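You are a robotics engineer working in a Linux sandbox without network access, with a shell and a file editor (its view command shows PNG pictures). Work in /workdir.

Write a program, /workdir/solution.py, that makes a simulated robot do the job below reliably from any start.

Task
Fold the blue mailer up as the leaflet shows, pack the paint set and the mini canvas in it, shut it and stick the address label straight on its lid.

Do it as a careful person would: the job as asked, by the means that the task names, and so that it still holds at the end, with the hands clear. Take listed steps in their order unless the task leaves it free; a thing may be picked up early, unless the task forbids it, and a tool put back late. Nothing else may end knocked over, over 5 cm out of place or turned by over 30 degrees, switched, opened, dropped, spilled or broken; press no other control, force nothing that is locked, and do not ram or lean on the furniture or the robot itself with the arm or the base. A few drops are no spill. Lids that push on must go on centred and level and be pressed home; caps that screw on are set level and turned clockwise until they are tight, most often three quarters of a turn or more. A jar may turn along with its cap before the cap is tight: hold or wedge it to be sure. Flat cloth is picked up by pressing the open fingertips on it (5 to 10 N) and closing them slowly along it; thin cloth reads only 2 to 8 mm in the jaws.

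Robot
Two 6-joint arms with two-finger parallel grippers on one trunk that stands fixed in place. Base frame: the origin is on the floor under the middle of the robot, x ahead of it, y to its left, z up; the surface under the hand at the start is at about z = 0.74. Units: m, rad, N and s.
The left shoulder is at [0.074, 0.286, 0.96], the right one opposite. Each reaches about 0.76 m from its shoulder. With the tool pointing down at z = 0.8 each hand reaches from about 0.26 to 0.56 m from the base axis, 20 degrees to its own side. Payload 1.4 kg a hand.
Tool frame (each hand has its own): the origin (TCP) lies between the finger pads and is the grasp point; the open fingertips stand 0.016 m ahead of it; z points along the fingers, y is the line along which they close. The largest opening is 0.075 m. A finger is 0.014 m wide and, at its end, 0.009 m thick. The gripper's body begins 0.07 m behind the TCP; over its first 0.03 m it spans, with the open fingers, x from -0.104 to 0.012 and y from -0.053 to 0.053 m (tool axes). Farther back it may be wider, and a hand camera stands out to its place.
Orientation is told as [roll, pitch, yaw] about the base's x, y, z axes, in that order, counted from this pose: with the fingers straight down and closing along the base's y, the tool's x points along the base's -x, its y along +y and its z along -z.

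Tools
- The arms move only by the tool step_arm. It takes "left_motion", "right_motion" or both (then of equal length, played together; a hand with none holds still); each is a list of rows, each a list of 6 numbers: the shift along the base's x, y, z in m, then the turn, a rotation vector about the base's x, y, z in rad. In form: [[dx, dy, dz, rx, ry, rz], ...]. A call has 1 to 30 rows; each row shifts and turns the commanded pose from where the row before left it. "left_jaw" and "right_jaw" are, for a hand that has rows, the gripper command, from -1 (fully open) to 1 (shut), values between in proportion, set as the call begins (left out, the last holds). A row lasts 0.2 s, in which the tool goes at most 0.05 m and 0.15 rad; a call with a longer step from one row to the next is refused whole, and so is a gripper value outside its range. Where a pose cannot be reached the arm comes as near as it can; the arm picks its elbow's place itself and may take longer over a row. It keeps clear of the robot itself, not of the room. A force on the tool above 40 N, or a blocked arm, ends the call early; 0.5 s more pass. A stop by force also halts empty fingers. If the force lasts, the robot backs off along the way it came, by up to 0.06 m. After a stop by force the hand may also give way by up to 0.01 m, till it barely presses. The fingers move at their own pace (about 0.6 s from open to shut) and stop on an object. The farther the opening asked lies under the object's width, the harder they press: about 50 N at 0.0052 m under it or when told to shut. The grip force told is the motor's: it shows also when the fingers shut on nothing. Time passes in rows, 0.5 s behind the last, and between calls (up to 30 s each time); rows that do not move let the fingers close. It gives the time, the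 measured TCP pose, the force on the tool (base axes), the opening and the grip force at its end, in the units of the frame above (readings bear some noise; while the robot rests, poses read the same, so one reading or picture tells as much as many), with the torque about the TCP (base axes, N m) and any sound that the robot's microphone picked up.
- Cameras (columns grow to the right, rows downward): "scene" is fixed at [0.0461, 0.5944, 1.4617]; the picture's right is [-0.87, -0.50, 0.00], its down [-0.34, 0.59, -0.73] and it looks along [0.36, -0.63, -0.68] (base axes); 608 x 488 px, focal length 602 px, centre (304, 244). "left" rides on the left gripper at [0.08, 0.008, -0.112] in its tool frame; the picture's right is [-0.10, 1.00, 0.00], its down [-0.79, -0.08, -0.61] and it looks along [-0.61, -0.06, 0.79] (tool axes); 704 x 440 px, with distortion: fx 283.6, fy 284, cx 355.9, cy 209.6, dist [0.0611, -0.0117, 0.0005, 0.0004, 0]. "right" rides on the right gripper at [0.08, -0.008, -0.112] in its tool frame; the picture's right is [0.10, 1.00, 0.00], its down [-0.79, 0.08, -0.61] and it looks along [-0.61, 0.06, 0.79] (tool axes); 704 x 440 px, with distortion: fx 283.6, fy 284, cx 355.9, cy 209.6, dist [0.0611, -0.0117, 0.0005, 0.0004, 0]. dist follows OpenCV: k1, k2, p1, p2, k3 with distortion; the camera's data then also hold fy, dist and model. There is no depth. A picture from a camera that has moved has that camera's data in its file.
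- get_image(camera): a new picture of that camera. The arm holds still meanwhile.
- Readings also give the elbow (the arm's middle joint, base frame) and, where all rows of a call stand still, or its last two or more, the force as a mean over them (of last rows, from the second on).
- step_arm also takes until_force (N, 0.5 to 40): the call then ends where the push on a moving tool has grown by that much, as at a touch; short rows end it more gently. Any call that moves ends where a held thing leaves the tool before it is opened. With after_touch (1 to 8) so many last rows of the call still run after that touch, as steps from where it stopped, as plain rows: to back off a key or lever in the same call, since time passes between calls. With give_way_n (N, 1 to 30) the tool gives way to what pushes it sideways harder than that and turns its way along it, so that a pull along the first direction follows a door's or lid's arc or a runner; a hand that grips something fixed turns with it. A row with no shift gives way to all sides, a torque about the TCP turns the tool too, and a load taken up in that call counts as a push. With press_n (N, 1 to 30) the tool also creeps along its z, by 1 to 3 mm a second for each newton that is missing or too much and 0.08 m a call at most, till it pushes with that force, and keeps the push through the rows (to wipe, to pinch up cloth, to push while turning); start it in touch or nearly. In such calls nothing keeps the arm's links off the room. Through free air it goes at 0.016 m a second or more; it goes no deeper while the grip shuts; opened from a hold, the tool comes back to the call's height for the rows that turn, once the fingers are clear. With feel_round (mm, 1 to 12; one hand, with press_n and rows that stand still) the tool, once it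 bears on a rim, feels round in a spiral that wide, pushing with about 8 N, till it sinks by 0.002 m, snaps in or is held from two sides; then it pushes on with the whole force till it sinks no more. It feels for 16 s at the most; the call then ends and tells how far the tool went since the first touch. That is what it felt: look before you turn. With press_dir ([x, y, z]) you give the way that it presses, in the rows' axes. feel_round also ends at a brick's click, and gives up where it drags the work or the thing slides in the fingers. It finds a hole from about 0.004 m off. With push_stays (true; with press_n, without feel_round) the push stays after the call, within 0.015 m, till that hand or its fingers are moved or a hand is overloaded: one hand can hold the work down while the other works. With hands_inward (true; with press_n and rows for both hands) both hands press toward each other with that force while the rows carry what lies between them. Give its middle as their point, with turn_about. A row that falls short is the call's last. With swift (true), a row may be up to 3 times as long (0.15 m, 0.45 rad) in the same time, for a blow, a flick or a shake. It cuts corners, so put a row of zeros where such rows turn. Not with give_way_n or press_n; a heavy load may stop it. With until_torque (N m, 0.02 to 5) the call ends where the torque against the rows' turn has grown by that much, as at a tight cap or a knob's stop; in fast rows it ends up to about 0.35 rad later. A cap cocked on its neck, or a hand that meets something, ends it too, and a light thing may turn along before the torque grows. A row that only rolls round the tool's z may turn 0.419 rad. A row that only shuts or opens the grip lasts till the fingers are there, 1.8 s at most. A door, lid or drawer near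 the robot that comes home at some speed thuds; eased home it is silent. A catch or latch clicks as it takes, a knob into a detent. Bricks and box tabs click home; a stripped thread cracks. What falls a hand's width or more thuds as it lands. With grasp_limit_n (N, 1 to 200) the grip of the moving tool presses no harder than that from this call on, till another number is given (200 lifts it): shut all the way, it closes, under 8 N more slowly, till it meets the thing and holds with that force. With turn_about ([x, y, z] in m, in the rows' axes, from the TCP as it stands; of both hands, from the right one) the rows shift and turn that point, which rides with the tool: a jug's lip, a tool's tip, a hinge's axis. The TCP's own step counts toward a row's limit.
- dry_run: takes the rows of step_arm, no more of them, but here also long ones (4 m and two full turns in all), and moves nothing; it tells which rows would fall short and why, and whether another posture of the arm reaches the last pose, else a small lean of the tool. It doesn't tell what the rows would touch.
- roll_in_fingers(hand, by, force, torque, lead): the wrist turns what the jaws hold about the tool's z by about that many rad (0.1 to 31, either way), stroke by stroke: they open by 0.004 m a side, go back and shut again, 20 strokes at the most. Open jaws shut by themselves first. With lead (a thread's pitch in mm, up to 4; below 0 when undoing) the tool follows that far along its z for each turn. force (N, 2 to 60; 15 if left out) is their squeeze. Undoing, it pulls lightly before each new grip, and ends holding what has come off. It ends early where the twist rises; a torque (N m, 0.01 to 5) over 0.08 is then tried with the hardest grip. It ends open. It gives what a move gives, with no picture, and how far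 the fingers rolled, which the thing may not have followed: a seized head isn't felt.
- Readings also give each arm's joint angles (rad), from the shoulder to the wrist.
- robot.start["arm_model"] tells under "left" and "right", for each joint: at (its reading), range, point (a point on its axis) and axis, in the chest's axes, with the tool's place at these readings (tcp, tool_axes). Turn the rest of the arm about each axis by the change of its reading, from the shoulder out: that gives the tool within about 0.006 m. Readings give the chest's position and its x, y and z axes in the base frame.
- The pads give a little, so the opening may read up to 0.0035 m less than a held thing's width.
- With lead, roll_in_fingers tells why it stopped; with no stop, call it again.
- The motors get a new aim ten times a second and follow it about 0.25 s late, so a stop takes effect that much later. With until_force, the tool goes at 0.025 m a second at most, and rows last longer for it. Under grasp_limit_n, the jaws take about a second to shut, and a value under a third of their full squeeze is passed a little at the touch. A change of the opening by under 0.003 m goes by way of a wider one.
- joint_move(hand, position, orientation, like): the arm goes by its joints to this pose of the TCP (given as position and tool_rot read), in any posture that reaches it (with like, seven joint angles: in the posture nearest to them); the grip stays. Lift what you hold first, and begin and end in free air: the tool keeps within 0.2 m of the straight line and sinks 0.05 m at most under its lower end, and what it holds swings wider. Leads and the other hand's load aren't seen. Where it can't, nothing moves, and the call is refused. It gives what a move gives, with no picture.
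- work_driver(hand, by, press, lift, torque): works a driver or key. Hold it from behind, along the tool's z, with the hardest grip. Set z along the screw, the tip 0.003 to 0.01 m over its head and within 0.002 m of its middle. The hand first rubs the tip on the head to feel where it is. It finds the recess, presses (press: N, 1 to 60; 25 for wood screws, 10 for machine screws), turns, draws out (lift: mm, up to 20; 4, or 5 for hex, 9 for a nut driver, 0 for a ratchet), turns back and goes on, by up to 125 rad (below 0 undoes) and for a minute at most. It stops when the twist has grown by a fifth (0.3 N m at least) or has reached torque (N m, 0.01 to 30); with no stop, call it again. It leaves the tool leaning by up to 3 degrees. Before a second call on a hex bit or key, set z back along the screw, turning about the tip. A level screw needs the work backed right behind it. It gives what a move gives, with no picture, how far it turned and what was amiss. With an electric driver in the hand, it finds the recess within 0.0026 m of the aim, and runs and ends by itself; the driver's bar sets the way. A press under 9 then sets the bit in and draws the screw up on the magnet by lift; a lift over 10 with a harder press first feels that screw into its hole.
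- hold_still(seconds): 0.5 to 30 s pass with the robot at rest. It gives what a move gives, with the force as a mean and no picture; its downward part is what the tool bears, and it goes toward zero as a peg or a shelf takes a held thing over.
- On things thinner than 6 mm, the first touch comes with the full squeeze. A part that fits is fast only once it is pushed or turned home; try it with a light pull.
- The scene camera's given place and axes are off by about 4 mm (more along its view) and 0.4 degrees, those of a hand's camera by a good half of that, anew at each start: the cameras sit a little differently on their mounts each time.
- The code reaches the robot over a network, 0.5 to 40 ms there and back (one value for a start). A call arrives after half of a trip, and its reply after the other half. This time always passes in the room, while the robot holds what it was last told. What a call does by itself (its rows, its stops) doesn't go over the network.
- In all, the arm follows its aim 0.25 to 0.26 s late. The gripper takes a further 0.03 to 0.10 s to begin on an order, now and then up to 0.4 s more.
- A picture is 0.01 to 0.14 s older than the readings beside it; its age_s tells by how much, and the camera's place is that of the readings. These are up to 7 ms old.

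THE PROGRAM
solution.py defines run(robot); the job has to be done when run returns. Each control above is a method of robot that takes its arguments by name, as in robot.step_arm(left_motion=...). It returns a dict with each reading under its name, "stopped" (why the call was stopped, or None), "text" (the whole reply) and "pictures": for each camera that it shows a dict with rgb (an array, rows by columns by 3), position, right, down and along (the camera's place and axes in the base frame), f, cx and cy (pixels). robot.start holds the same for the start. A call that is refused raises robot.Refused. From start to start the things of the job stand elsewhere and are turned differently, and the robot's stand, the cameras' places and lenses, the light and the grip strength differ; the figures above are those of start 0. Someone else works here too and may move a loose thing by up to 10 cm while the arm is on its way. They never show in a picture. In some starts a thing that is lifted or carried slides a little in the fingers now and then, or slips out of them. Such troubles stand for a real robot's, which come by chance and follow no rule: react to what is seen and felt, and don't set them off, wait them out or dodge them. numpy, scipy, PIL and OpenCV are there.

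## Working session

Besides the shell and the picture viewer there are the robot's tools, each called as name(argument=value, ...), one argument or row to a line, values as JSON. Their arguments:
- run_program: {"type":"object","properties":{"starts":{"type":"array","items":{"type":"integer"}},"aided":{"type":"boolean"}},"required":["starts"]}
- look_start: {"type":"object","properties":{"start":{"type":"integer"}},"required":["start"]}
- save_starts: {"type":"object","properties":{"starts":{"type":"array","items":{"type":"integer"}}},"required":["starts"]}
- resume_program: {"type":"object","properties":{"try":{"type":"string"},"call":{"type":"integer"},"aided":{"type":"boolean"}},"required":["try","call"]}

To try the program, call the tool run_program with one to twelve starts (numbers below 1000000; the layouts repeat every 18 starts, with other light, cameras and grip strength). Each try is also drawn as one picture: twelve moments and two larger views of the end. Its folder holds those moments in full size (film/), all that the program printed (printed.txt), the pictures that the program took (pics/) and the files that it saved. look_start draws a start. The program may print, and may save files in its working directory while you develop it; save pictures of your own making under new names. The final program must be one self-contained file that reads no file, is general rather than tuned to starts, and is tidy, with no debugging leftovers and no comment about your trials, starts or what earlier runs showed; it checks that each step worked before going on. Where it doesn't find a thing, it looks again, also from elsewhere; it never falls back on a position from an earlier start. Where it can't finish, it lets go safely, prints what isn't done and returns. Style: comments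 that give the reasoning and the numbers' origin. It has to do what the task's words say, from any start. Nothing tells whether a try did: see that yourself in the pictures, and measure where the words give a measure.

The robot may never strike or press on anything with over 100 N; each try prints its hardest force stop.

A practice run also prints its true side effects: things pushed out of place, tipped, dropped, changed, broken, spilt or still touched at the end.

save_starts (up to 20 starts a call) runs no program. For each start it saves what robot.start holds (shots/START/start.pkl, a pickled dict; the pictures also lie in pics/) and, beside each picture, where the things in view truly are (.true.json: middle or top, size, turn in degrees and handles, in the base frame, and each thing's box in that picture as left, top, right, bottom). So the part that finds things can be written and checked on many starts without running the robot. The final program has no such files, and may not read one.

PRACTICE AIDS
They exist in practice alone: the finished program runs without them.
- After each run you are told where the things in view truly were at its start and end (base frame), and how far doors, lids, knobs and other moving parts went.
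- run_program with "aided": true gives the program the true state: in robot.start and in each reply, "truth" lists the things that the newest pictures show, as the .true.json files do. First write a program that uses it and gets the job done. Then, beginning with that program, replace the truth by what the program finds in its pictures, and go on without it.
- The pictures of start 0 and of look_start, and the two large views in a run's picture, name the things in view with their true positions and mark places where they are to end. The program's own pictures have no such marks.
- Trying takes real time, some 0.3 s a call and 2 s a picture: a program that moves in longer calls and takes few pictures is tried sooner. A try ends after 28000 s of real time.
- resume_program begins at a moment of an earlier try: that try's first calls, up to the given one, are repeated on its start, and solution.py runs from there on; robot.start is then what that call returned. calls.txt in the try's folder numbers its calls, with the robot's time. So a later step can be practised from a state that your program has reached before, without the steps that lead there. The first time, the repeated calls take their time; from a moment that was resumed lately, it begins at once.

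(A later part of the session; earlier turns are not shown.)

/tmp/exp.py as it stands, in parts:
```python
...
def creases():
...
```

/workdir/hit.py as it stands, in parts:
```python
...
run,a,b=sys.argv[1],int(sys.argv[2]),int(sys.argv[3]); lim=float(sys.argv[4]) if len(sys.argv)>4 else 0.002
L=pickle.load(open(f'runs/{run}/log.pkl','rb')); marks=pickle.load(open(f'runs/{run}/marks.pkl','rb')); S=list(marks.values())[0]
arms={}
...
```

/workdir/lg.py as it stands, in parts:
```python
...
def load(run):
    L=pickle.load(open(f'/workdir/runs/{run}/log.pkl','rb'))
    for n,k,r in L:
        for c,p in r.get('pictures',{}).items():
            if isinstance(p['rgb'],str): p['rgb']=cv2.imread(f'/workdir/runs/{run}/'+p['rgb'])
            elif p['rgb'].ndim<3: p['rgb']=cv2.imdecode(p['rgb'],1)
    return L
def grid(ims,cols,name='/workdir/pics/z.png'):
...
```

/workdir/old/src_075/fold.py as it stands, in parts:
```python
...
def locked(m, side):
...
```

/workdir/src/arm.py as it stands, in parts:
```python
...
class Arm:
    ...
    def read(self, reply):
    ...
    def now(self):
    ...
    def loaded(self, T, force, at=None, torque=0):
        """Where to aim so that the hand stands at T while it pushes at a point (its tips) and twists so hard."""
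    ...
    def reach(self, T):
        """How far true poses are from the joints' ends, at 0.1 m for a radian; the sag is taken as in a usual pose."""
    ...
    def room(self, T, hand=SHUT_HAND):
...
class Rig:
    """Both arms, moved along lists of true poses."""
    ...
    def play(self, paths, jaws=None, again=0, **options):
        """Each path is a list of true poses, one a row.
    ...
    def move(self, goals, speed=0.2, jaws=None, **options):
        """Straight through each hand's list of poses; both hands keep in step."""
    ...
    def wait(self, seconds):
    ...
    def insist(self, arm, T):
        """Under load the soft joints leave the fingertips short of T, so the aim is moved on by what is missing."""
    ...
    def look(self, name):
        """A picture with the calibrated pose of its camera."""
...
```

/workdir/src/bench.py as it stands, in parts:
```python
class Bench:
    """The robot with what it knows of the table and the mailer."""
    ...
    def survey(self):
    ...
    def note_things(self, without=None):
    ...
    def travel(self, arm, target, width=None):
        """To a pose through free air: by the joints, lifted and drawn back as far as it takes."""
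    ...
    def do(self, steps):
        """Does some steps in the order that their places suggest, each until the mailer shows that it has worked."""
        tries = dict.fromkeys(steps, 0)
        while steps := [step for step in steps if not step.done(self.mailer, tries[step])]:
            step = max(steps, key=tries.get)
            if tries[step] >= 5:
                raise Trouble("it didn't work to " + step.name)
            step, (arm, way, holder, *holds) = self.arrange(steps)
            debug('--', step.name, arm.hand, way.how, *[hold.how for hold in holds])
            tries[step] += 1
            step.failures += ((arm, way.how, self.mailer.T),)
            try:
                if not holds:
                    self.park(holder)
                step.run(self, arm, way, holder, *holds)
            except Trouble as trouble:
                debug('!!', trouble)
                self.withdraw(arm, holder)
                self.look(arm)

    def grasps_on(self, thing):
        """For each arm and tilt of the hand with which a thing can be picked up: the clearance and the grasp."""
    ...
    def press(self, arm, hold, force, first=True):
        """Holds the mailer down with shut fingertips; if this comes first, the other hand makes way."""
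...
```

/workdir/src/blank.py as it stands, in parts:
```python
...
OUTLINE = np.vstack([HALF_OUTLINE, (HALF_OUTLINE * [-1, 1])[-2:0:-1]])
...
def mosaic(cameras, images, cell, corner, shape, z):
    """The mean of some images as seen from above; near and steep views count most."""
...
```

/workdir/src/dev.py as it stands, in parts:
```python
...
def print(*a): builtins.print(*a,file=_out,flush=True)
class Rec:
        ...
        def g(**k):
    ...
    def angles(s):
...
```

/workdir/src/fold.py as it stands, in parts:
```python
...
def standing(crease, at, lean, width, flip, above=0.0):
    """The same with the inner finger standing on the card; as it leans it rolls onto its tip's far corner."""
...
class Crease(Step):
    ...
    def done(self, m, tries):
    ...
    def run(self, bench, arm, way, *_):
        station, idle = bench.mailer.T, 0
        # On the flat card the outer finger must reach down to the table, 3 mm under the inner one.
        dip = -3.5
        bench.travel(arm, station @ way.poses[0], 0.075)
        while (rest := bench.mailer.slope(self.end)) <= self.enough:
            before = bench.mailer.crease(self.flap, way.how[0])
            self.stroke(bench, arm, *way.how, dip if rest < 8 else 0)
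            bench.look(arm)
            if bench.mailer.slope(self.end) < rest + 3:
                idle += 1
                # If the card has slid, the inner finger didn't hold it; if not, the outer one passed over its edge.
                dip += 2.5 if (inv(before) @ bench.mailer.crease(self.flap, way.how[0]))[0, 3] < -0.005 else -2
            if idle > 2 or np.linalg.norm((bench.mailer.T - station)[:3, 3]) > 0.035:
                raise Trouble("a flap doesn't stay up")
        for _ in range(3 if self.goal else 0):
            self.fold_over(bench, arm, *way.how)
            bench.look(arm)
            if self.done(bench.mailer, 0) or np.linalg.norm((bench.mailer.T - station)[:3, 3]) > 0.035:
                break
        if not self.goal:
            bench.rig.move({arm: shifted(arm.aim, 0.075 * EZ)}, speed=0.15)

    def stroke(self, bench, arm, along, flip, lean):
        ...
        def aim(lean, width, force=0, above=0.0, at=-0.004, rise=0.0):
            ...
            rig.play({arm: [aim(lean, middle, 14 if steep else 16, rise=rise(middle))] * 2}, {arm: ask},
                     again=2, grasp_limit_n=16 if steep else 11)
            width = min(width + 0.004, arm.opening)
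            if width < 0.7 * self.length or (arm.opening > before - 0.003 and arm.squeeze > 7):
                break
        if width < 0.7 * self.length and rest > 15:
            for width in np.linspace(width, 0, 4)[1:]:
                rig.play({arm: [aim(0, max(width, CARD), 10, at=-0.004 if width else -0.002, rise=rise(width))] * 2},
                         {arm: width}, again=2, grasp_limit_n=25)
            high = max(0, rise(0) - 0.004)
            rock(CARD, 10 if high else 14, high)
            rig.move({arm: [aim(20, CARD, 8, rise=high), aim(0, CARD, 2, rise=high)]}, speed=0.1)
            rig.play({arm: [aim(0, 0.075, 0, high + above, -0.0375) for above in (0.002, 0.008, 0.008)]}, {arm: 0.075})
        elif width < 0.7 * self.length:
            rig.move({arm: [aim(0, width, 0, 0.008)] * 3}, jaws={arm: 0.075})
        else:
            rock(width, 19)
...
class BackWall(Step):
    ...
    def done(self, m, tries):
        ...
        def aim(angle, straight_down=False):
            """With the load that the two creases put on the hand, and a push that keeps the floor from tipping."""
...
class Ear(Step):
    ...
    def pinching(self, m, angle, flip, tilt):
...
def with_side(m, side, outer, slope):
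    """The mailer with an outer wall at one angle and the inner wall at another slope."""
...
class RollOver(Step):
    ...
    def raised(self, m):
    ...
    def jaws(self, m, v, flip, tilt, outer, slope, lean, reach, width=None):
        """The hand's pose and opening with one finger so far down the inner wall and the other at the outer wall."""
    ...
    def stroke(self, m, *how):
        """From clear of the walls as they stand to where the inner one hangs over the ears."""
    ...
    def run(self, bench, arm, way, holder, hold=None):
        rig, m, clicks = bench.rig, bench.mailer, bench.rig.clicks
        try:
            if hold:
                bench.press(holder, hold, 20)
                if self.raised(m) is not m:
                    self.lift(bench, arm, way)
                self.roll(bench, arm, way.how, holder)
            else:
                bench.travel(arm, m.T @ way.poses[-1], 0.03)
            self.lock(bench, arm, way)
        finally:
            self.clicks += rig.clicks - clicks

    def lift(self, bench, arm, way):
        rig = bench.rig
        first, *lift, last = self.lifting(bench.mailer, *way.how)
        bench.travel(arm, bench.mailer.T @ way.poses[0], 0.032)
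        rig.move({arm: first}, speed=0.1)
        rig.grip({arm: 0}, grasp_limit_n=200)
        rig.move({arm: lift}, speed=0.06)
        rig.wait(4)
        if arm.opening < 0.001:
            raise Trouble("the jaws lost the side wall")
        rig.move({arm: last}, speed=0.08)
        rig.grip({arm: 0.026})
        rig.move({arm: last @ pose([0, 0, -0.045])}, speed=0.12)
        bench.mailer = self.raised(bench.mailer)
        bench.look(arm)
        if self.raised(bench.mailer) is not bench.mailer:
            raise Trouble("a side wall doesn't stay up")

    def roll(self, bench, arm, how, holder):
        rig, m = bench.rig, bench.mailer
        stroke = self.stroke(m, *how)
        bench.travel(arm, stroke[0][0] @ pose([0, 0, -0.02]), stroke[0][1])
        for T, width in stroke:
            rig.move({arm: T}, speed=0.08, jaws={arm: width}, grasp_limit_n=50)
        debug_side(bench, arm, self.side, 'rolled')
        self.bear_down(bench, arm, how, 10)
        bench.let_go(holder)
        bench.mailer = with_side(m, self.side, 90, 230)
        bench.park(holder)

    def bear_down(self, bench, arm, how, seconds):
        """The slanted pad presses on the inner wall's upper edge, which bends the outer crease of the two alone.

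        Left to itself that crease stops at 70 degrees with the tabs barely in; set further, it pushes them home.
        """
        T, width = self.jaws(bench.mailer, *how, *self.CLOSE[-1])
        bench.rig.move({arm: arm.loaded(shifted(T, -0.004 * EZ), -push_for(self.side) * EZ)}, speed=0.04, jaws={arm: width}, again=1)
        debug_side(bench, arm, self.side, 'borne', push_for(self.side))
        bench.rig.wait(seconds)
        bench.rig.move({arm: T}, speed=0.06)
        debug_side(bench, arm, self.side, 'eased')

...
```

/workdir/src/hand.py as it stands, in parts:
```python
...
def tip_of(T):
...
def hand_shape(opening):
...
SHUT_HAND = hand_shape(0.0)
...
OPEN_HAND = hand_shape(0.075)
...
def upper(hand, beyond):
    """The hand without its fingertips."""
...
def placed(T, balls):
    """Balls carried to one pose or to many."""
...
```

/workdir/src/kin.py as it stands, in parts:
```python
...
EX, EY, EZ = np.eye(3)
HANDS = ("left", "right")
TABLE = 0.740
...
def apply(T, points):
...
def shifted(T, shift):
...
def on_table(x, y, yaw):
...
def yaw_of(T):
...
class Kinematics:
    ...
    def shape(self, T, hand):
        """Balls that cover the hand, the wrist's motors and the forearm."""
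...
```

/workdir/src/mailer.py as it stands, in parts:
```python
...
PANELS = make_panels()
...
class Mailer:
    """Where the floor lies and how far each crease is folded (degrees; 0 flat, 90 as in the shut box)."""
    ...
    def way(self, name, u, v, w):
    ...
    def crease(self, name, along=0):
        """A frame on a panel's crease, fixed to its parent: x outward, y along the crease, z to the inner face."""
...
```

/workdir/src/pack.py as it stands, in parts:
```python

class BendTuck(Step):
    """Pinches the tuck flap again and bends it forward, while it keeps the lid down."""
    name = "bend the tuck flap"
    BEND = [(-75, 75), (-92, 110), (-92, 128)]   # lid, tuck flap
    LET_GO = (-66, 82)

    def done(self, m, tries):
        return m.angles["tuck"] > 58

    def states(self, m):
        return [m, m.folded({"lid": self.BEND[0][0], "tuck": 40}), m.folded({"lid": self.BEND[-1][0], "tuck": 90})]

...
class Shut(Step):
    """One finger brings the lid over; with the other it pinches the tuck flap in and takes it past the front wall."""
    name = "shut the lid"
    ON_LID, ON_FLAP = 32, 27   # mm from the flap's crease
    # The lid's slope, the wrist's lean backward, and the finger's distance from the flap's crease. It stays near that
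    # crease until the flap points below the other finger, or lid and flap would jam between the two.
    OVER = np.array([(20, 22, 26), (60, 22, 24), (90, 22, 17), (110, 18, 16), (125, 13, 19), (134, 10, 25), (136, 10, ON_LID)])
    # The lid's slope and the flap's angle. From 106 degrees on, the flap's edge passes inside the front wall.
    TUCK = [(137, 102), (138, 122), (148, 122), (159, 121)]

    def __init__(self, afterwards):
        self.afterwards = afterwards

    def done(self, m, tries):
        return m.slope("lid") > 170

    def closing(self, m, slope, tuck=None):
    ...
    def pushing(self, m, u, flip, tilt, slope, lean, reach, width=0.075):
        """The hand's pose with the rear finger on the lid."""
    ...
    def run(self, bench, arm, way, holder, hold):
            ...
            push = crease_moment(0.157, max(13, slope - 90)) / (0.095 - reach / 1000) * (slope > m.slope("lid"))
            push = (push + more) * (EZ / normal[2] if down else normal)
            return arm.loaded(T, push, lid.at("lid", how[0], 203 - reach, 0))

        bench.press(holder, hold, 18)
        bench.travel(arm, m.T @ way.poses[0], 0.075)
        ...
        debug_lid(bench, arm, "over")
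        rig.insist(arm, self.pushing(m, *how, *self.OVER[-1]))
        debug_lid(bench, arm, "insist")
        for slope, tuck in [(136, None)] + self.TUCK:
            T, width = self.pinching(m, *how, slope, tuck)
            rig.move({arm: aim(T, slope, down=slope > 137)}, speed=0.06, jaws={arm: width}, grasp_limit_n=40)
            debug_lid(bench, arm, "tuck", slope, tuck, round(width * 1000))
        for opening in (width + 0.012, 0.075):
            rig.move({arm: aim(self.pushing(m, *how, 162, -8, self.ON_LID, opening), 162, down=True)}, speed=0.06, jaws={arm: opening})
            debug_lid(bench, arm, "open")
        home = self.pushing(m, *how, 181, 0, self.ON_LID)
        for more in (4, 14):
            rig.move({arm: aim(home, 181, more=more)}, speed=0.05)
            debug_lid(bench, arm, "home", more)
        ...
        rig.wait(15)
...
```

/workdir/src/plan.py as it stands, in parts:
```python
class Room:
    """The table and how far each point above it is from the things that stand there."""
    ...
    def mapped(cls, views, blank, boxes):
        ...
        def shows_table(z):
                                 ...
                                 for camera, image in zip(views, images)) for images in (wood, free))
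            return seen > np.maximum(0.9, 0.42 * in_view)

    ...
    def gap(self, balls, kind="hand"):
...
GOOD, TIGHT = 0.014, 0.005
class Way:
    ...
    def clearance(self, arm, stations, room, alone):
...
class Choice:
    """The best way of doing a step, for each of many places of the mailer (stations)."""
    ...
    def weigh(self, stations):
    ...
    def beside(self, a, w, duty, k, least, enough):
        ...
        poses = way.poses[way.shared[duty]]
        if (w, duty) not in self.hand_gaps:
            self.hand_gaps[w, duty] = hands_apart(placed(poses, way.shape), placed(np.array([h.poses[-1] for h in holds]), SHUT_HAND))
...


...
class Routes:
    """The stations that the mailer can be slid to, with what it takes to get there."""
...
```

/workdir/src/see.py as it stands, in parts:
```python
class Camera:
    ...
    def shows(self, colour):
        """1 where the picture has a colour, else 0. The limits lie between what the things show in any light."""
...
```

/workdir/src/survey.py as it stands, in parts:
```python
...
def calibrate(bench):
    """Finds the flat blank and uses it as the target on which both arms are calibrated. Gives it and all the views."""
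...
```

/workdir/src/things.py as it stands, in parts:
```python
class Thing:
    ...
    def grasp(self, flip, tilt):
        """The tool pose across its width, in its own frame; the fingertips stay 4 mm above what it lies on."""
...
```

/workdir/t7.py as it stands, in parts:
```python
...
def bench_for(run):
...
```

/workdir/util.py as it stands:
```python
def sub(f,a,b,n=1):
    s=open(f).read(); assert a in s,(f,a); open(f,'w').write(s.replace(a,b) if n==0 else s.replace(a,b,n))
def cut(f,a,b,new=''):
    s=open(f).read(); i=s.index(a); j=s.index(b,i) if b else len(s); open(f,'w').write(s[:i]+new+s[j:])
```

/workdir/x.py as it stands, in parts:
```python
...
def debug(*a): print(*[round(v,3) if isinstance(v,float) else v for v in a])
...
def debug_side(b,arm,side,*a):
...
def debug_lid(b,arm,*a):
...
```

```bash
cd /workdir; cp -r src old/src_084b; cat > /tmp/ed.py <<'E'
exec(open('util.py').read())
f='src/fold.py'
sub(f,'''        for _ in range(3 if self.goal else 0):
''','''        if self.end != self.flap:
            # A crease softens as it is bent, so the first pinch may go almost wholly into the strip's other crease.
            self.stroke(bench, arm, *way.how, 0)
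            bench.look(arm)
        for _ in range(3 if self.goal else 0):
''')
sub(f,"{arm: width}, again=2, grasp_limit_n=25)","{arm: width}, again=2, grasp_limit_n=25 if self.end == self.flap else 35)")
cut(f,"    def bear_down(self","\0" if 0 else None,'''    def bear_down(self, bench, arm, how):
        """The slanted pad presses on the inner wall's upper edge, which bends the outer crease of the two alone.

        Left to itself that crease stops at 70 degrees with the tabs barely in; set further, it pushes them home.
        """
        T, width = self.jaws(bench.mailer, *how, *self.CLOSE[-1])
        bench.rig.move({arm: arm.loaded(shifted(T, -0.004 * EZ), -11 * EZ)}, speed=0.04, jaws={arm: width}, again=1)
        debug_side(bench, arm, self.side, 'borne')
        bench.rig.wait(8)
        bench.rig.move({arm: T}, speed=0.06)

    def lock(self, bench, arm, way):
        """The jaws hold both walls flat together, the tabs over their slots, and slide down them."""
        rig, clicks, m = bench.rig, bench.rig.clicks, bench.mailer
        *swing, (clamp, _), (home, _) = (self.jaws(m, *way.how, *key) for key in self.HOME)
        for T, width in swing[2 * m.locked(self.side):]:
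            rig.move({arm: T}, speed=0.05, jaws={arm: width}, again=1, grasp_limit_n=50)
        debug_side(bench, arm, self.side, 'swung')
        # Two walls and the ears between them are 9 mm thick. It takes a hard squeeze to scrape the tabs over the
        # floor to their slots, but only under a light one can the inner wall slide down.
        for squeeze, ease in ((0.005, 0.0086), (0.012, 0.0084), (0.0045, 0.009), (0.012, 0.008), (0.004, 0.008), (0.012, 0.0087)):
            rig.play({arm: [clamp] * 4}, {arm: squeeze}, again=1, grasp_limit_n=50)
            debug_side(bench, arm, self.side, 'clamp', squeeze * 1000)
            rig.play({arm: [clamp] * 3}, {arm: ease}, again=1)
            debug_side(bench, arm, self.side, 'ease', ease * 1000)
            if rig.clicks == clicks:
                rig.move({arm: arm.loaded(home, -7 * EZ)}, speed=0.025, again=1)
                debug_side(bench, arm, self.side, 'drag')
            if rig.clicks > clicks or self.clicks:
                break
            rig.move({arm: home}, speed=0.05, jaws={arm: 0.012})

    def release(self, bench, arm, way, locked):
        # Walls that have not locked spring apart and outward, and would cling to the fingers.
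        rig, m = bench.rig, bench.mailer
        aside = (not locked) * 0.01 * m.way("floor", self.side, 0, 0)
        rig.play({arm: [shifted(arm.now(), aside)] * 3}, {arm: 0.03 if locked else 0.075}, again=2)
        rig.move({arm: shifted(m.T @ way.poses[-1], aside)}, speed=0.1, again=1)
        bench.mailer = with_side(m, self.side, 90, 270)
        bench.look(arm)
''')
sub(f,"self.bear_down(bench, arm, how, 10)","self.bear_down(bench, arm, how)")
cut(f,"        rig, m, clicks = bench.rig, bench.mailer, bench.rig.clicks\n        try:","    def lift(self",'''        rig, m, clicks = bench.rig, bench.mailer, bench.rig.clicks
        if hold:
            bench.press(holder, hold, 20)
            if self.raised(m) is not m:
                self.lift(bench, arm, way)
            self.roll(bench, arm, way.how, holder)
        else:
            bench.travel(arm, m.T @ way.poses[-1], 0.03)
        try:
            self.lock(bench, arm, way)
        except Trouble as trouble:
            debug('!!', trouble)
        self.clicks += rig.clicks - clicks
        self.release(bench, arm, way, self.clicks > 0)

''')
f='src/pack.py'
sub(f,'''        rig.insist(arm, self.pushing(m, *how, *self.OVER[-1]))
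        debug_lid(bench, arm, "insist")
        for slope, tuck in [(136, None)] + self.TUCK:
            T, width = self.pinching(m, *how, slope, tuck)
            rig.move({arm: aim(T, slope, down=slope > 137)}, speed=0.06, jaws={arm: width}, grasp_limit_n=40)
            debug_lid(bench, arm, "tuck", slope, tuck, round(width * 1000))
        for opening in (width + 0.012, 0.075):
            rig.move({arm: aim(self.pushing(m, *how, 162, -8, self.ON_LID, opening), 162, down=True)}, speed=0.06, jaws={arm: opening})
            debug_lid(bench, arm, "open")
''','''        T = self.pushing(m, *how, *self.OVER[-1])
        rig.insist(arm, T)
        debug_lid(bench, arm, "insist")
        # Lid and flap push the soft arm about in ways that are hard to foresee, so each aim takes over the last one's lead.
        for slope, tuck in [(136, None)] + self.TUCK:
            lead, (T, width) = (arm.aim - T)[:3, 3], self.pinching(m, *how, slope, tuck)
            rig.move({arm: shifted(T, lead)}, speed=0.06, jaws={arm: width}, again=1, grasp_limit_n=40)
            rig.insist(arm, T)
            debug_lid(bench, arm, "tuck", slope, tuck, round(width * 1000), (tip_of(arm.now()) - tip_of(T)) @ m.T[:3, :3] * 1000)
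        for slope, opening in ((161, width + 0.012), (165, 0.075)):
            T = self.pushing(m, *how, slope, -8, self.ON_LID, opening)
            rig.move({arm: aim(T, slope, down=True)}, speed=0.06, jaws={arm: opening})
            debug_lid(bench, arm, "open")
''')
sub(f,"TUCK = [(137, 102), (138, 122), (148, 122), (159, 121)]","TUCK = [(137, 98), (138, 118), (148, 118), (158, 116)]")
sub(f,"ON_LID, ON_FLAP = 32, 27","ON_LID, ON_FLAP = 32, 29")
sub(f,"        for more in (4, 14):","        for more in (4, 10):")
sub(f,"BEND = [(-75, 75), (-92, 110), (-92, 128)]","BEND = [(-75, 75), (-92, 110), (-92, TUCK_GOAL)]")
sub(f,"class BendTuck","TUCK_GOAL = (128, 116)[int(('0' + __import__('os').getcwd())[-1] in '13579')]\n\n\nclass BendTuck")
sub(f,'return m.angles["tuck"] > 58','return m.angles["tuck"] > 54')
f='src/plan.py'
sub(f,"        if (w, duty) not in self.hand_gaps:","        if not holds:\n            return -1.0, None\n        if (w, duty) not in self.hand_gaps:")
E
python3 /tmp/ed.py; sed -i '/^def push_for/d' x.py; cat > t9.py <<'E'
exec(open('t7.py').read().split("if __name__")[0])
def state(run,mk):
    m=pickle.load(open(f'runs/{run}/marks.pkl','rb'))[mk]; e=m['extra']; b=bench_for(run)
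    for h in HANDS: b.rig.arms[h].fix=m['arms'][h]['fix']
    b.mailer=Mailer(e['B'],e['angles'])
    for t,T,p in zip(b.things,e['things'],e['packed']): t.T=T; t.packed=p
    b.note_things(); return b
if __name__=='__main__':
    b=state('084_start64','h'); c=b.goods[1]; print(c.T[:2,3],np.degrees(yaw_of(c.T)),{(a.hand,t):round(g,3) for (a,t),(g,_) in b.grasps_on(c).items()})
    G=c.T@c.grasp(1,0); print([b.rig.right.reach(np.array([c.T@c.grasp(f,t) for f in (1,-1)])) for t in (0,-24,24,-36,36)])
    H=np.clip(b.room.heights*1000,0,255).astype(np.uint8); H=np.dstack([H*4,H,b.room.table*60]).astype(np.uint8)
    for t in b.things:
        p=((apply(t.T,np.pad(t.outline,((0,0),(0,1))))[:,:2]-Room.CORNER[:2])/Room.CELL)[:,::-1]; cv2.polylines(H,[p.round().astype(np.int32)],True,(255,255,255))
    sc=load('084_start64'); P=[p['rgb'] for n,k,r in sc[1:] for c,p in r.get('pictures',{}).items() if c=='scene']
    grid([cv2.resize(H[::-1,::-1],None,fx=3,fy=3,interpolation=0),P[-1]],2)
E
python3 t9.py; cat sv.py | head -30
```

```text
[ 0.26 -0.41] 146.7616371851118 {}
[array([-0.1 ,  0.07]), array([-0.1 ,  0.03]), array([-0.09,  0.06]), array([-0.1 ,  0.01]), array([-0.09,  0.03])]
exec(open('st.py').read())
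def survey(run):
    Lg=load(run); blank,Ts,fix,truth=pickle.load(open(f'runs/{run}/survey.pkl','rb'))
    views=[Camera(p) for n,k,r in Lg[1:] for c,p in r.get('pictures',{}).items()][:len(Ts)]
    for c,(T,h) in zip(views,Ts): c.T=T; c.hand=h
    return blank,views,truth
```

View /workdir/pics/z.png

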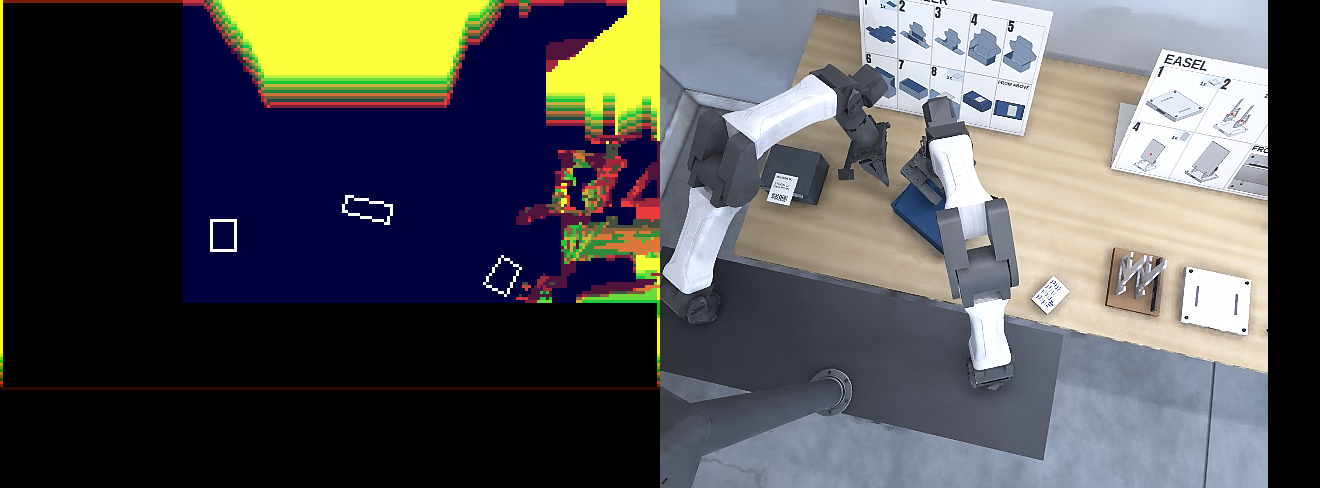

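```bash
cd /workdir; cp t9.py t11.py; cat > t9.py <<'E'
exec(open('t11.py').read().split("if __name__=='__main__':\n    b=state")[0])
b=state('084_start64','h'); c=b.goods[1]
i,j=((c.T[:2,3]-Room.CORNER[:2])/Room.CELL).astype(int)
print((b.room.heights[i+14:i-8:-2,j+4:j-26:-1]*100).round().astype(int))
b.note_things(without=c)
for t in (0,-24,24):
  G=c.T@c.grasp(-1,t); balls=b.rig.right.kin.shape(G,hand_shape(0.07)); g=np.array([b.room.gap(x[None],'right') for x in balls]); k=g.argmin(); print(t,g[k],balls[k],k,len(balls), b.mailer.gap(balls))
ims=[]
for s in (54,55,56,57,58,59,60,61,62,64):
    b=state(f'084_start{s}','a'); H=np.clip(b.room.heights*1000,0,255).astype(np.uint8); H=np.dstack([np.clip(H*3.,0,255),H,b.room.table*90]).astype(np.uint8)
    for t in b.things:
        p=((apply(t.T,np.pad(t.outline,((0,0),(0,1))))[:,:2]-Room.CORNER[:2])/Room.CELL)[:,::-1]; cv2.polylines(H,[p.round().astype(np.int32)],True,(255,255,255))
    p=((apply(b.mailer.T,np.pad(OUTLINE,((0,0),(0,1))))[:,:2]-Room.CORNER[:2])/Room.CELL)[:,::-1]; cv2.polylines(H,[p.round().astype(np.int32)],True,(0,255,255))
    ims.append(cv2.resize(H[110:5:-1,::-1],None,fx=2,fy=2,interpolation=0))
grid(ims,3)
E
python3 t9.py
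```

```text
[[ 0  0  0  0  0  0  0  0  0  0  0  0  0  0  0  0  0  0  0  0  0  0  0  2 20 10 20 16 16 14]
 [ 0  0  0  0  0  0  0  0  0  0  0  0  0  0  0  0  0  0  0  0  0  0  0 20 20  4 22 20  2 14]
 [ 0  0  0  0  0  0  0  0  0  0  0  0  0  0  0  0  0  0  0  0  0  0  0  2 22  4 18 14  2 20]
 [ 0  0  0  0  0  0  0  0  0  0  0  0  0  0  0  0  0  0  0  0  0  0  0  2 14 20 16 20 18 14]
 [ 0  0  0  0  0  0  0  0  0  0  0  0  0  0  0  0  0  0  0  0  0  0  0  2 12 14 11 18 14 12]
 [ 0  0  0  0  0  0  0  0  0  0  0  0  0  0  0  0  0  0  0  0  0  0  0  2  2  2  2  2  0  0]
 [ 0  0  0  0  0  0  0  0  0  0  0  0  0  0  0  0  0  0  0  0  0  0  0  2  2  2  2  2  0  0]
 [ 0  0  0  0  0  0  0  0  0  0  0  0  0  0  0  0  4  4  4  2  2  2  2  2  2  0  0  0  0  0]
 [ 0  0  0  0  0  0  0  0  0  0  8  8  0  0  0  4  4  2  2  8  8  2  2  2  2  0  0  0  0  0]
 [ 0  0  0  0  0  0  0  0  0  0  0  6  0  2  2  2  2  4  4  4  0  0  0  0  0  0  0  0  0  0]
 [ 0  0  0  0  0  0  0  0  0  7  0  0  2  2  2  2  2  2  2  2  0  0  0  0  0  0  0  0  2  2]]
0 -0.005500000108033419 [ 0.24 -0.45  0.77  0.  ] 45 177 0.19973799339634354
-24 -0.03599999938905239 [ 0.15 -0.34  0.83  0.02] 169 177 0.18962365864365044
24 -0.005500000108033419 [ 0.25 -0.45  0.75  0.  ] 5 177 0.2095625920565879
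```

View /workdir/pics/z.png

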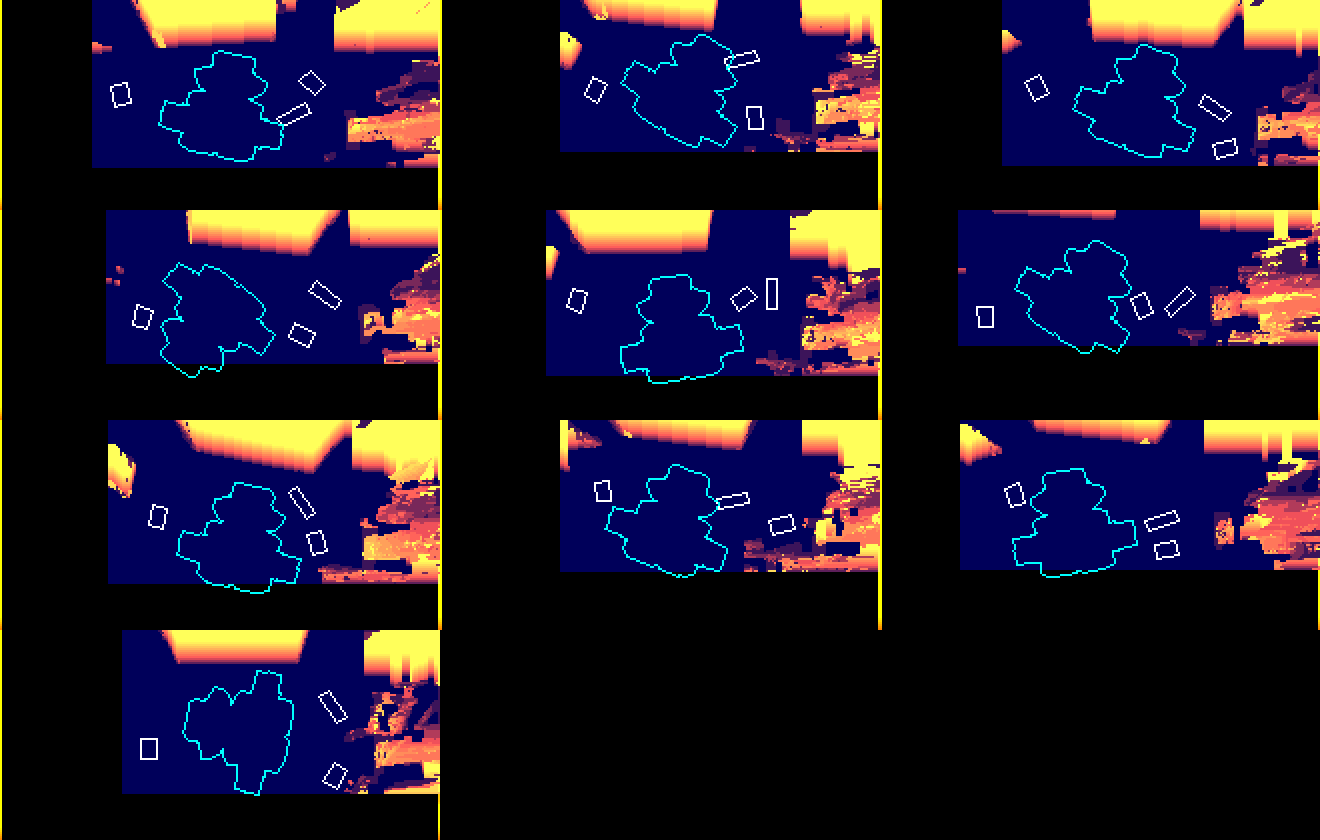

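```bash
cd /workdir; cat > rp.py <<'E'
exec(open('lg.py').read())
import time,os
def debug(*a): pass
class Replay:
    class Refused(Exception): pass
    def __init__(s,run,lazy=True):
        s.run=run; s.L=pickle.load(open(f'/workdir/runs/{run}/log.pkl','rb')); s.start=s.L[0][2]; s.i=0
    def reply(s,i):
        r=dict(s.L[i][2])
        if 'pictures' in r: r['pictures']={c:dict(p,rgb=cv2.imread(f'/workdir/runs/{s.run}/'+p['rgb']) if isinstance(p['rgb'],str) else p['rgb']) for c,p in r['pictures'].items()}
        return r
    def __getattr__(s,name):
        def g(**k):
            s.i+=1; assert s.L[s.i][0]==name,(s.i,name,s.L[s.i][0]); return s.reply(s.i)
        return g
def surveyed(run):
    f=f'/tmp/sv_{run}.pkl'
    b=Bench(Rig(Replay(run))); blank,views=calibrate(b); return b,blank,views
E
cat > t9.py <<'E'
exec(open('rp.py').read())
ims=[]
for s in (60,64):
    b,blank,views=surveyed(f'084_start{s}')
    ims+=[views[0].rgb,views[2].rgb]
    for c in (views[0],views[2]):
        im=c.rgb.copy(); im[c.shows('wood')>0]//=3; im[c.hidden>0]=(255,0,255); ims.append(im)
grid([cv2.resize(i,None,fx=0.6,fy=0.6,interpolation=cv2.INTER_AREA) for i in ims],4)
E
time python3 t9.py
```

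```text
real	0m13.015s
user	0m13.336s
sys	0m0.456s
```

View /workdir/pics/z.png

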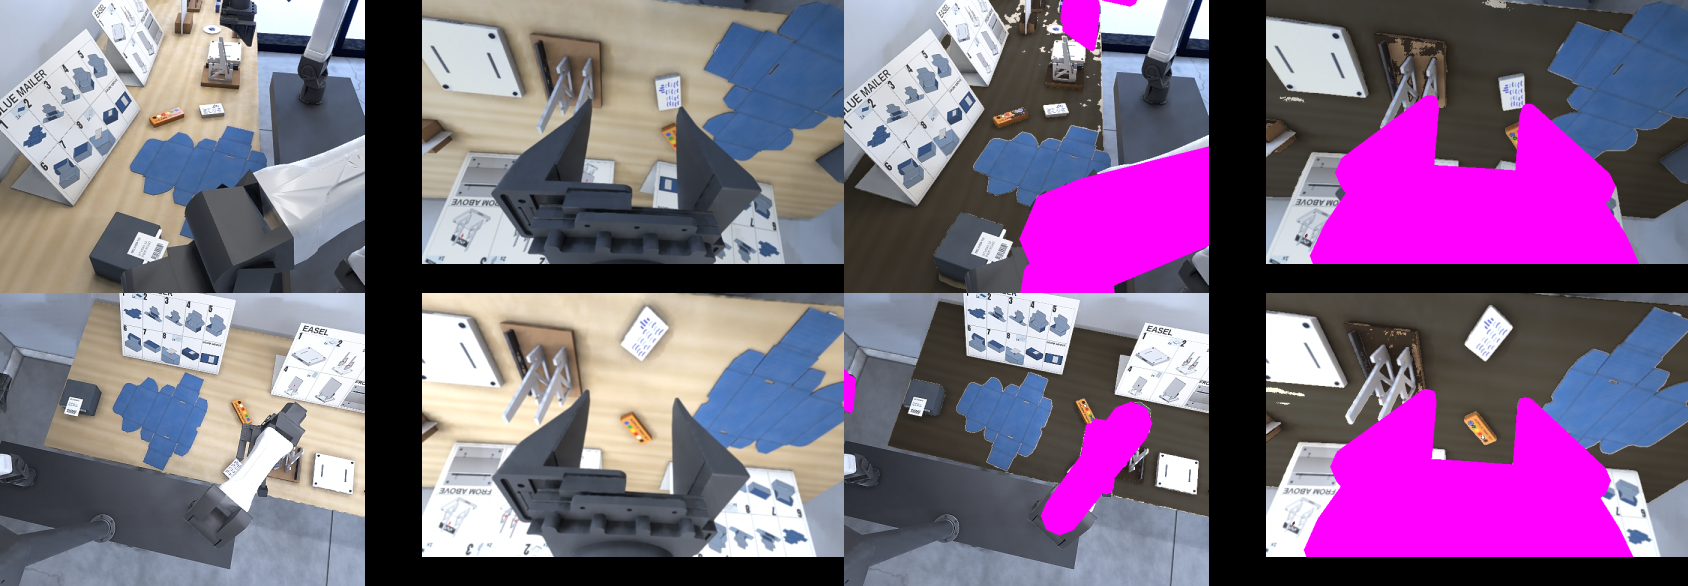

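```bash
cd /workdir; cat > /tmp/ed.py <<'E'
exec(open('util.py').read())
f='src/plan.py'
sub(f,'''            return seen > np.maximum(0.9, 0.42 * in_view)''','''            # From afar, parts of the robot that aren't masked hide much, so the near pictures have their own say.
            return (seen > 0.9) & ((seen > 0.42 * in_view) | (mosaic(views, wood, cls.CELL, cls.CORNER[:2], cls.SHAPE, TABLE + z) > 0.5))''')
E
python3 /tmp/ed.py; cat > t9.py <<'E'
exec(open('rp.py').read())
ims=[]
for s in (54,55,56,57,58,59,60,61,62,64):
    b=Bench(Rig(Replay(f'084_start{s}'))); t=time.time(); b.survey(); print(round(time.time()-t),end=' ')
    pickle.dump((b.mailer.T,b.room.heights,b.room.table,[t.T for t in b.things]),open(f'/tmp/room_084_start{s}.pkl','wb'))
    H=np.clip(b.room.heights*1000,0,255).astype(np.uint8); H=np.dstack([np.clip(H*3.,0,255),H,b.room.table*90]).astype(np.uint8)
    for t in b.things:
        p=((apply(t.T,np.pad(t.outline,((0,0),(0,1))))[:,:2]-Room.CORNER[:2])/Room.CELL)[:,::-1]; cv2.polylines(H,[p.round().astype(np.int32)],True,(255,255,255))
    p=((apply(b.mailer.T,np.pad(OUTLINE,((0,0),(0,1))))[:,:2]-Room.CORNER[:2])/Room.CELL)[:,::-1]; cv2.polylines(H,[p.round().astype(np.int32)],True,(0,255,255))
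    ims.append(cv2.resize(H[110:5:-1,::-1],None,fx=1.5,fy=1.5,interpolation=0))
grid(ims,4)
E
python3 t9.py
```

```text
10 11 10 10 11 11 11 11 11 11 
```

View /workdir/pics/z.png

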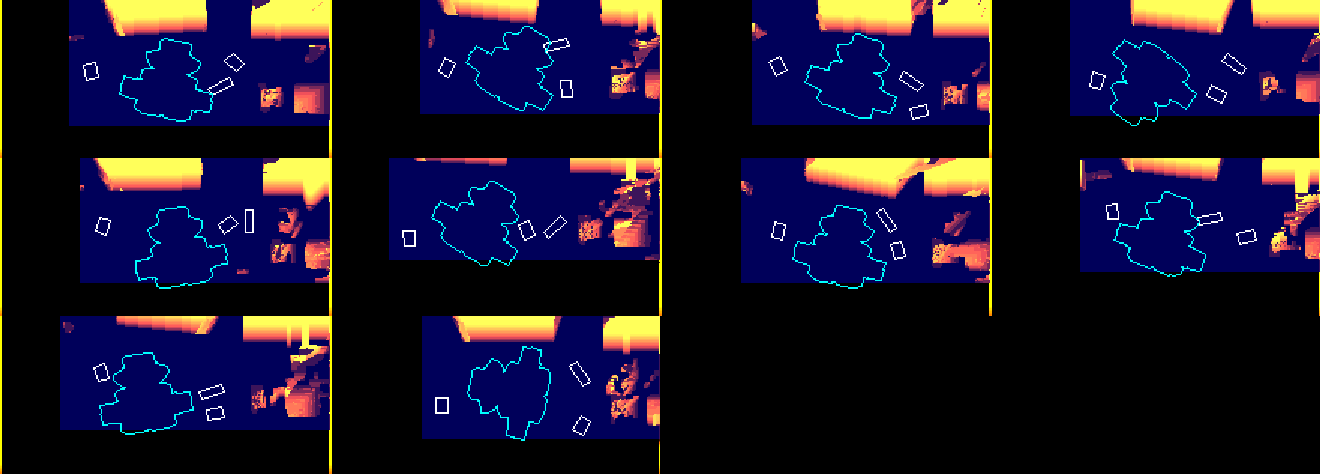

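```bash
cd /workdir; cat > t9.py <<'E'
exec(open('t11.py').read().split("if __name__=='__main__':\n    b=state")[0])
run='084_start54'; b=state(run,'a'); Lk=pickle.load(open(f'runs/{run}/looks.pkl','rb'))
T,A=Lk[-1]['after']; b.mailer=Mailer(T,A); print(T[:2,3],np.degrees(yaw_of(T)),{k:round(v) for k,v in A.items() if abs(v)>3})
b.goods[0].T=on_table(0.52,-0.48,1.57); b.goods[1].T=on_table(0.44,-0.4,-0.5); b.note_things()
for t in b.goods: t.moved_aside=True
st=[s for s in creases() if not s.done(b.mailer,0)]; print([s.flap for s in st])
c=Choice(st[0],b); print(len(c.ways)); R=Routes(b); ok=np.isfinite(R.cost); print(len(R.stations),ok.sum(),[(a.hand,w.how) for a,w in R.grasps])
c.weigh(R.stations); g=c.value>TIGHT; print(g.sum(),(g&ok).sum(),c.value.max())
for a,w in R.grasps: print(a.hand,w.how,w.clearance(a,T[None],b.room,True))
print(R.gap[R.first]); print(np.unique(np.round(np.degrees([yaw_of(S) for S in R.stations[ok]]))),np.unique(np.round(np.degrees([yaw_of(S) for S in R.stations[g]]))))
E
python3 t9.py
```

```text
[0.42 0.04] 24.746973035281023 {'front': 94, 'tuck': 64, ('front ear', 1): -42, ('wing', 1): 98, ('top', 1): 35, ('inner', 1): 37, ('front ear', -1): -42, ('top', -1): 35, ('inner', -1): 38}
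[('wing', -1)]
0
12015 12011 [('left', ('front', np.float64(0.0345))), ('left', ('front', np.float64(0.0345))), ('left', ('front', np.float64(0.0345))), ('left', ('front', np.float64(0.0345))), ('left', ('tuck', np.float64(0.046))), ('left', ('tuck', np.float64(0.046))), ('left', (('inner', 1), np.float64(0.0431))), ('left', (('inner', 1), np.float64(0.0431))), ('left', (('inner', -1), np.float64(0.04340000000000001))), ('left', (('inner', -1), np.float64(0.04340000000000001))), ('left', (('wing', 1), np.float64(0.036000000000000004))), ('left', (('wing', 1), np.float64(0.036000000000000004))), ('right', ('front', np.float64(0.0345))), ('right', ('front', np.float64(0.0345))), ('right', ('front', np.float64(0.0345))), ('right', ('front', np.float64(0.0345))), ('right', ('tuck', np.float64(0.046))), ('right', ('tuck', np.float64(0.046))), ('right', (('inner', 1), np.float64(0.0431))), ('right', (('inner', 1), np.float64(0.0431))), ('right', (('inner', -1), np.float64(0.04340000000000001))), ('right', (('inner', -1), np.float64(0.04340000000000001))), ('right', (('wing', 1), np.float64(0.036000000000000004))), ('right', (('wing', 1), np.float64(0.036000000000000004)))]
0 0 -1.0
left ('front', np.float64(0.0345)) [0.02]
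left ('front', np.float64(0.0345)) [0.02]
left ('front', np.float64(0.0345)) [-0.1]
left ('front', np.float64(0.0345)) [0.01]
left ('tuck', np.float64(0.046)) [-0.03]
left ('tuck', np.float64(0.046)) [0.05]
left (('inner', 1), np.float64(0.0431)) [-0.03]
left (('inner', 1), np.float64(0.0431)) [-0.1]
left (('inner', -1), np.float64(0.04340000000000001)) [0.05]
left (('inner', -1), np.float64(0.04340000000000001)) [-0.09]
left (('wing', 1), np.float64(0.036000000000000004)) [-0.01]
left (('wing', 1), np.float64(0.036000000000000004)) [0.05]
right ('front', np.float64(0.0345)) [0.03]
right ('front', np.float64(0.0345)) [-0.09]
right ('front', np.float64(0.0345)) [-0.1]
right ('front', np.float64(0.0345)) [-0.09]
right ('tuck', np.float64(0.046)) [-0.1]
right ('tuck', np.float64(0.046)) [-0.1]
right (('inner', 1), np.float64(0.0431)) [-0.1]
right (('inner', 1), np.float64(0.0431)) [-0.1]
right (('inner', -1), np.float64(0.04340000000000001)) [0.02]
right (('inner', -1), np.float64(0.04340000000000001)) [0.04]
right (('wing', 1), np.float64(0.036000000000000004)) [-0.1]
right (('wing', 1), np.float64(0.036000000000000004)) [-0.1]
0.03150000050663948
[-178. -170. -163. -155. -148. -140. -133. -125. -118. -110. -103.  -95.  -88.  -80.  -73.  -65.  -58.  -50.  -43.  -35.  -28.  -20.  -13.   -5.    2.   10.   17.   25.   32.   40.   47.   55.   62.
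   70.   77.   85.   92.  100.  107.  115.  122.  130.  137.  145.  152.  160.  167.  175.] []
```

```bash
cd /workdir; cat > t9.py <<'E'
exec(open('t11.py').read().split("if __name__=='__main__':\n    b=state")[0])
for A in ({'front': 94, 'tuck': 64,('wing', 1): 98},{'front': 94, 'tuck': 75,('wing', 1): 102},{'tuck':60}):
  m=Mailer(np.eye(4),A); s=creases()[-1]
  for flip in (1,-1):
    C=m.crease(s.flap,163.7); self=s
    poses = [standing(C, -0.01, 0, 0.075, flip, 0.075), standing(C, -0.004, 0, 0.075, flip), standing(C, -0.004, self.ROCK, 0.075, flip), standing(C, -0.004, self.ROCK, 0, flip), standing(C, -0.004, 0, 0, flip),standing(C, -0.048, 47, 0.05, flip), standing(C, -self.length, 0, 0.075, flip)]
    balls = [placed(T, upper(OPEN_HAND if k < 3 else SHUT_HAND, 0.03)) for k, T in enumerate(poses)]
    print(flip,{n:[round(1000*m.gap(x,[k for k in PANELS if k!=n])) for x in balls] for n in ('tuck',('wing',1),'lid')})
E
python3 t9.py; cat src/hand.py | sed -n 15,62p
```

```text
1 {'tuck': [64, 8, -3, -5, 8, -6, 8], ('wing', 1): [133, 120, 63, 30, 95, 6, 86], 'lid': [104, 29, 17, 17, 29, 33, 29]}
-1 {'tuck': [81, 42, 37, 37, 42, 44, 42], ('wing', 1): [133, 120, 63, 30, 95, 6, 86], 'lid': [104, 29, 17, 17, 29, 33, 29]}
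1 {'tuck': [57, 1, -2, -2, 1, -3, 0], ('wing', 1): [130, 117, 60, 26, 92, 5, 83], 'lid': [104, 29, 17, 17, 29, 33, 29]}
-1 {'tuck': [72, 38, 35, 35, 38, 40, 38], ('wing', 1): [130, 117, 60, 26, 92, 5, 83], 'lid': [104, 29, 17, 17, 29, 33, 29]}
1 {'tuck': [67, 10, 0, -5, 10, -6, 10], ('wing', 1): [166, 137, 91, 62, 125, 48, 118], 'lid': [104, 29, 17, 17, 29, 33, 29]}
-1 {'tuck': [84, 43, 37, 37, 43, 45, 43], ('wing', 1): [166, 137, 91, 62, 125, 48, 118], 'lid': [104, 29, 17, 17, 29, 33, 29]}


def with_tip(tip, axes):
    return pose(np.asarray(tip, float) - TIP * axes[:, 2], axes)


def hand_parts(opening):
    """Balls (x, y, z, radius) that cover each finger, the gripper's body, the wrist and the camera; tool axes."""
    # A finger is a triangle, flat on the tool's +x side and sloping away on the other: x, z and its thickness.
    edge = [(0.005, TIP - 0.002, 0.004), (-0.004, TIP - 0.002, 0.004), (-0.053, -0.039, 0.016),
            (-0.083, -0.048, 0.02), (-0.083, -0.06, 0.02), (0.005, -0.06, 0.02)]
    rim = np.vstack([np.linspace(a, b, n, endpoint=False)
                     for a, b, n in zip(edge, edge[1:] + edge[:1], (1, 7, 2, 1, 4, 7))])
    rim = np.vstack([rim, [(-0.01, -0.012, 0.009), (-0.012, -0.034, 0.014), (-0.028, -0.034, 0.014)]])
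    fingers = [[(x, side * (opening / 2 + 0.002 + out * thick), z, 0.002) for x, z, thick in rim for out in (0, 1)]
               for side in (-1, 1)]
    body = [(*p, 0.007) for p in itertools.product(np.linspace(-0.086, 0, 5), np.linspace(-0.045, 0.045, 6),
                                                   (-0.068, -0.09))]
    wrist = [(-0.046, 0, z, 0.03) for z in (-0.115, -0.14, -0.165)]
    stalk = [(x, 0, -0.128, 0.007) for x in np.arange(-0.01, 0.08, 0.015)]
    return [np.array(part) for part in fingers + [body, wrist, stalk + [(0.088, 0, -0.121, 0.017)]]]


def hand_shape(opening):
    return np.vstack(hand_parts(opening))


SHUT_HAND = hand_shape(0.0)
AJAR_HAND = hand_shape(0.03)
OPEN_HAND = hand_shape(0.075)


def outermost(hand, count):
    """Some of the balls, far apart: enough to keep a hand off large things."""
    picked = [len(hand) - 1]
    while len(picked) < count:
        picked.append(cdist(hand[:, :3], hand[picked, :3]).min(1).argmax())
    return picked


OUTERMOST = outermost(OPEN_HAND, 40)


def upper(hand, beyond):
    """The hand without its fingertips."""
    return hand[hand[:, 2] < TIP - beyond]
```

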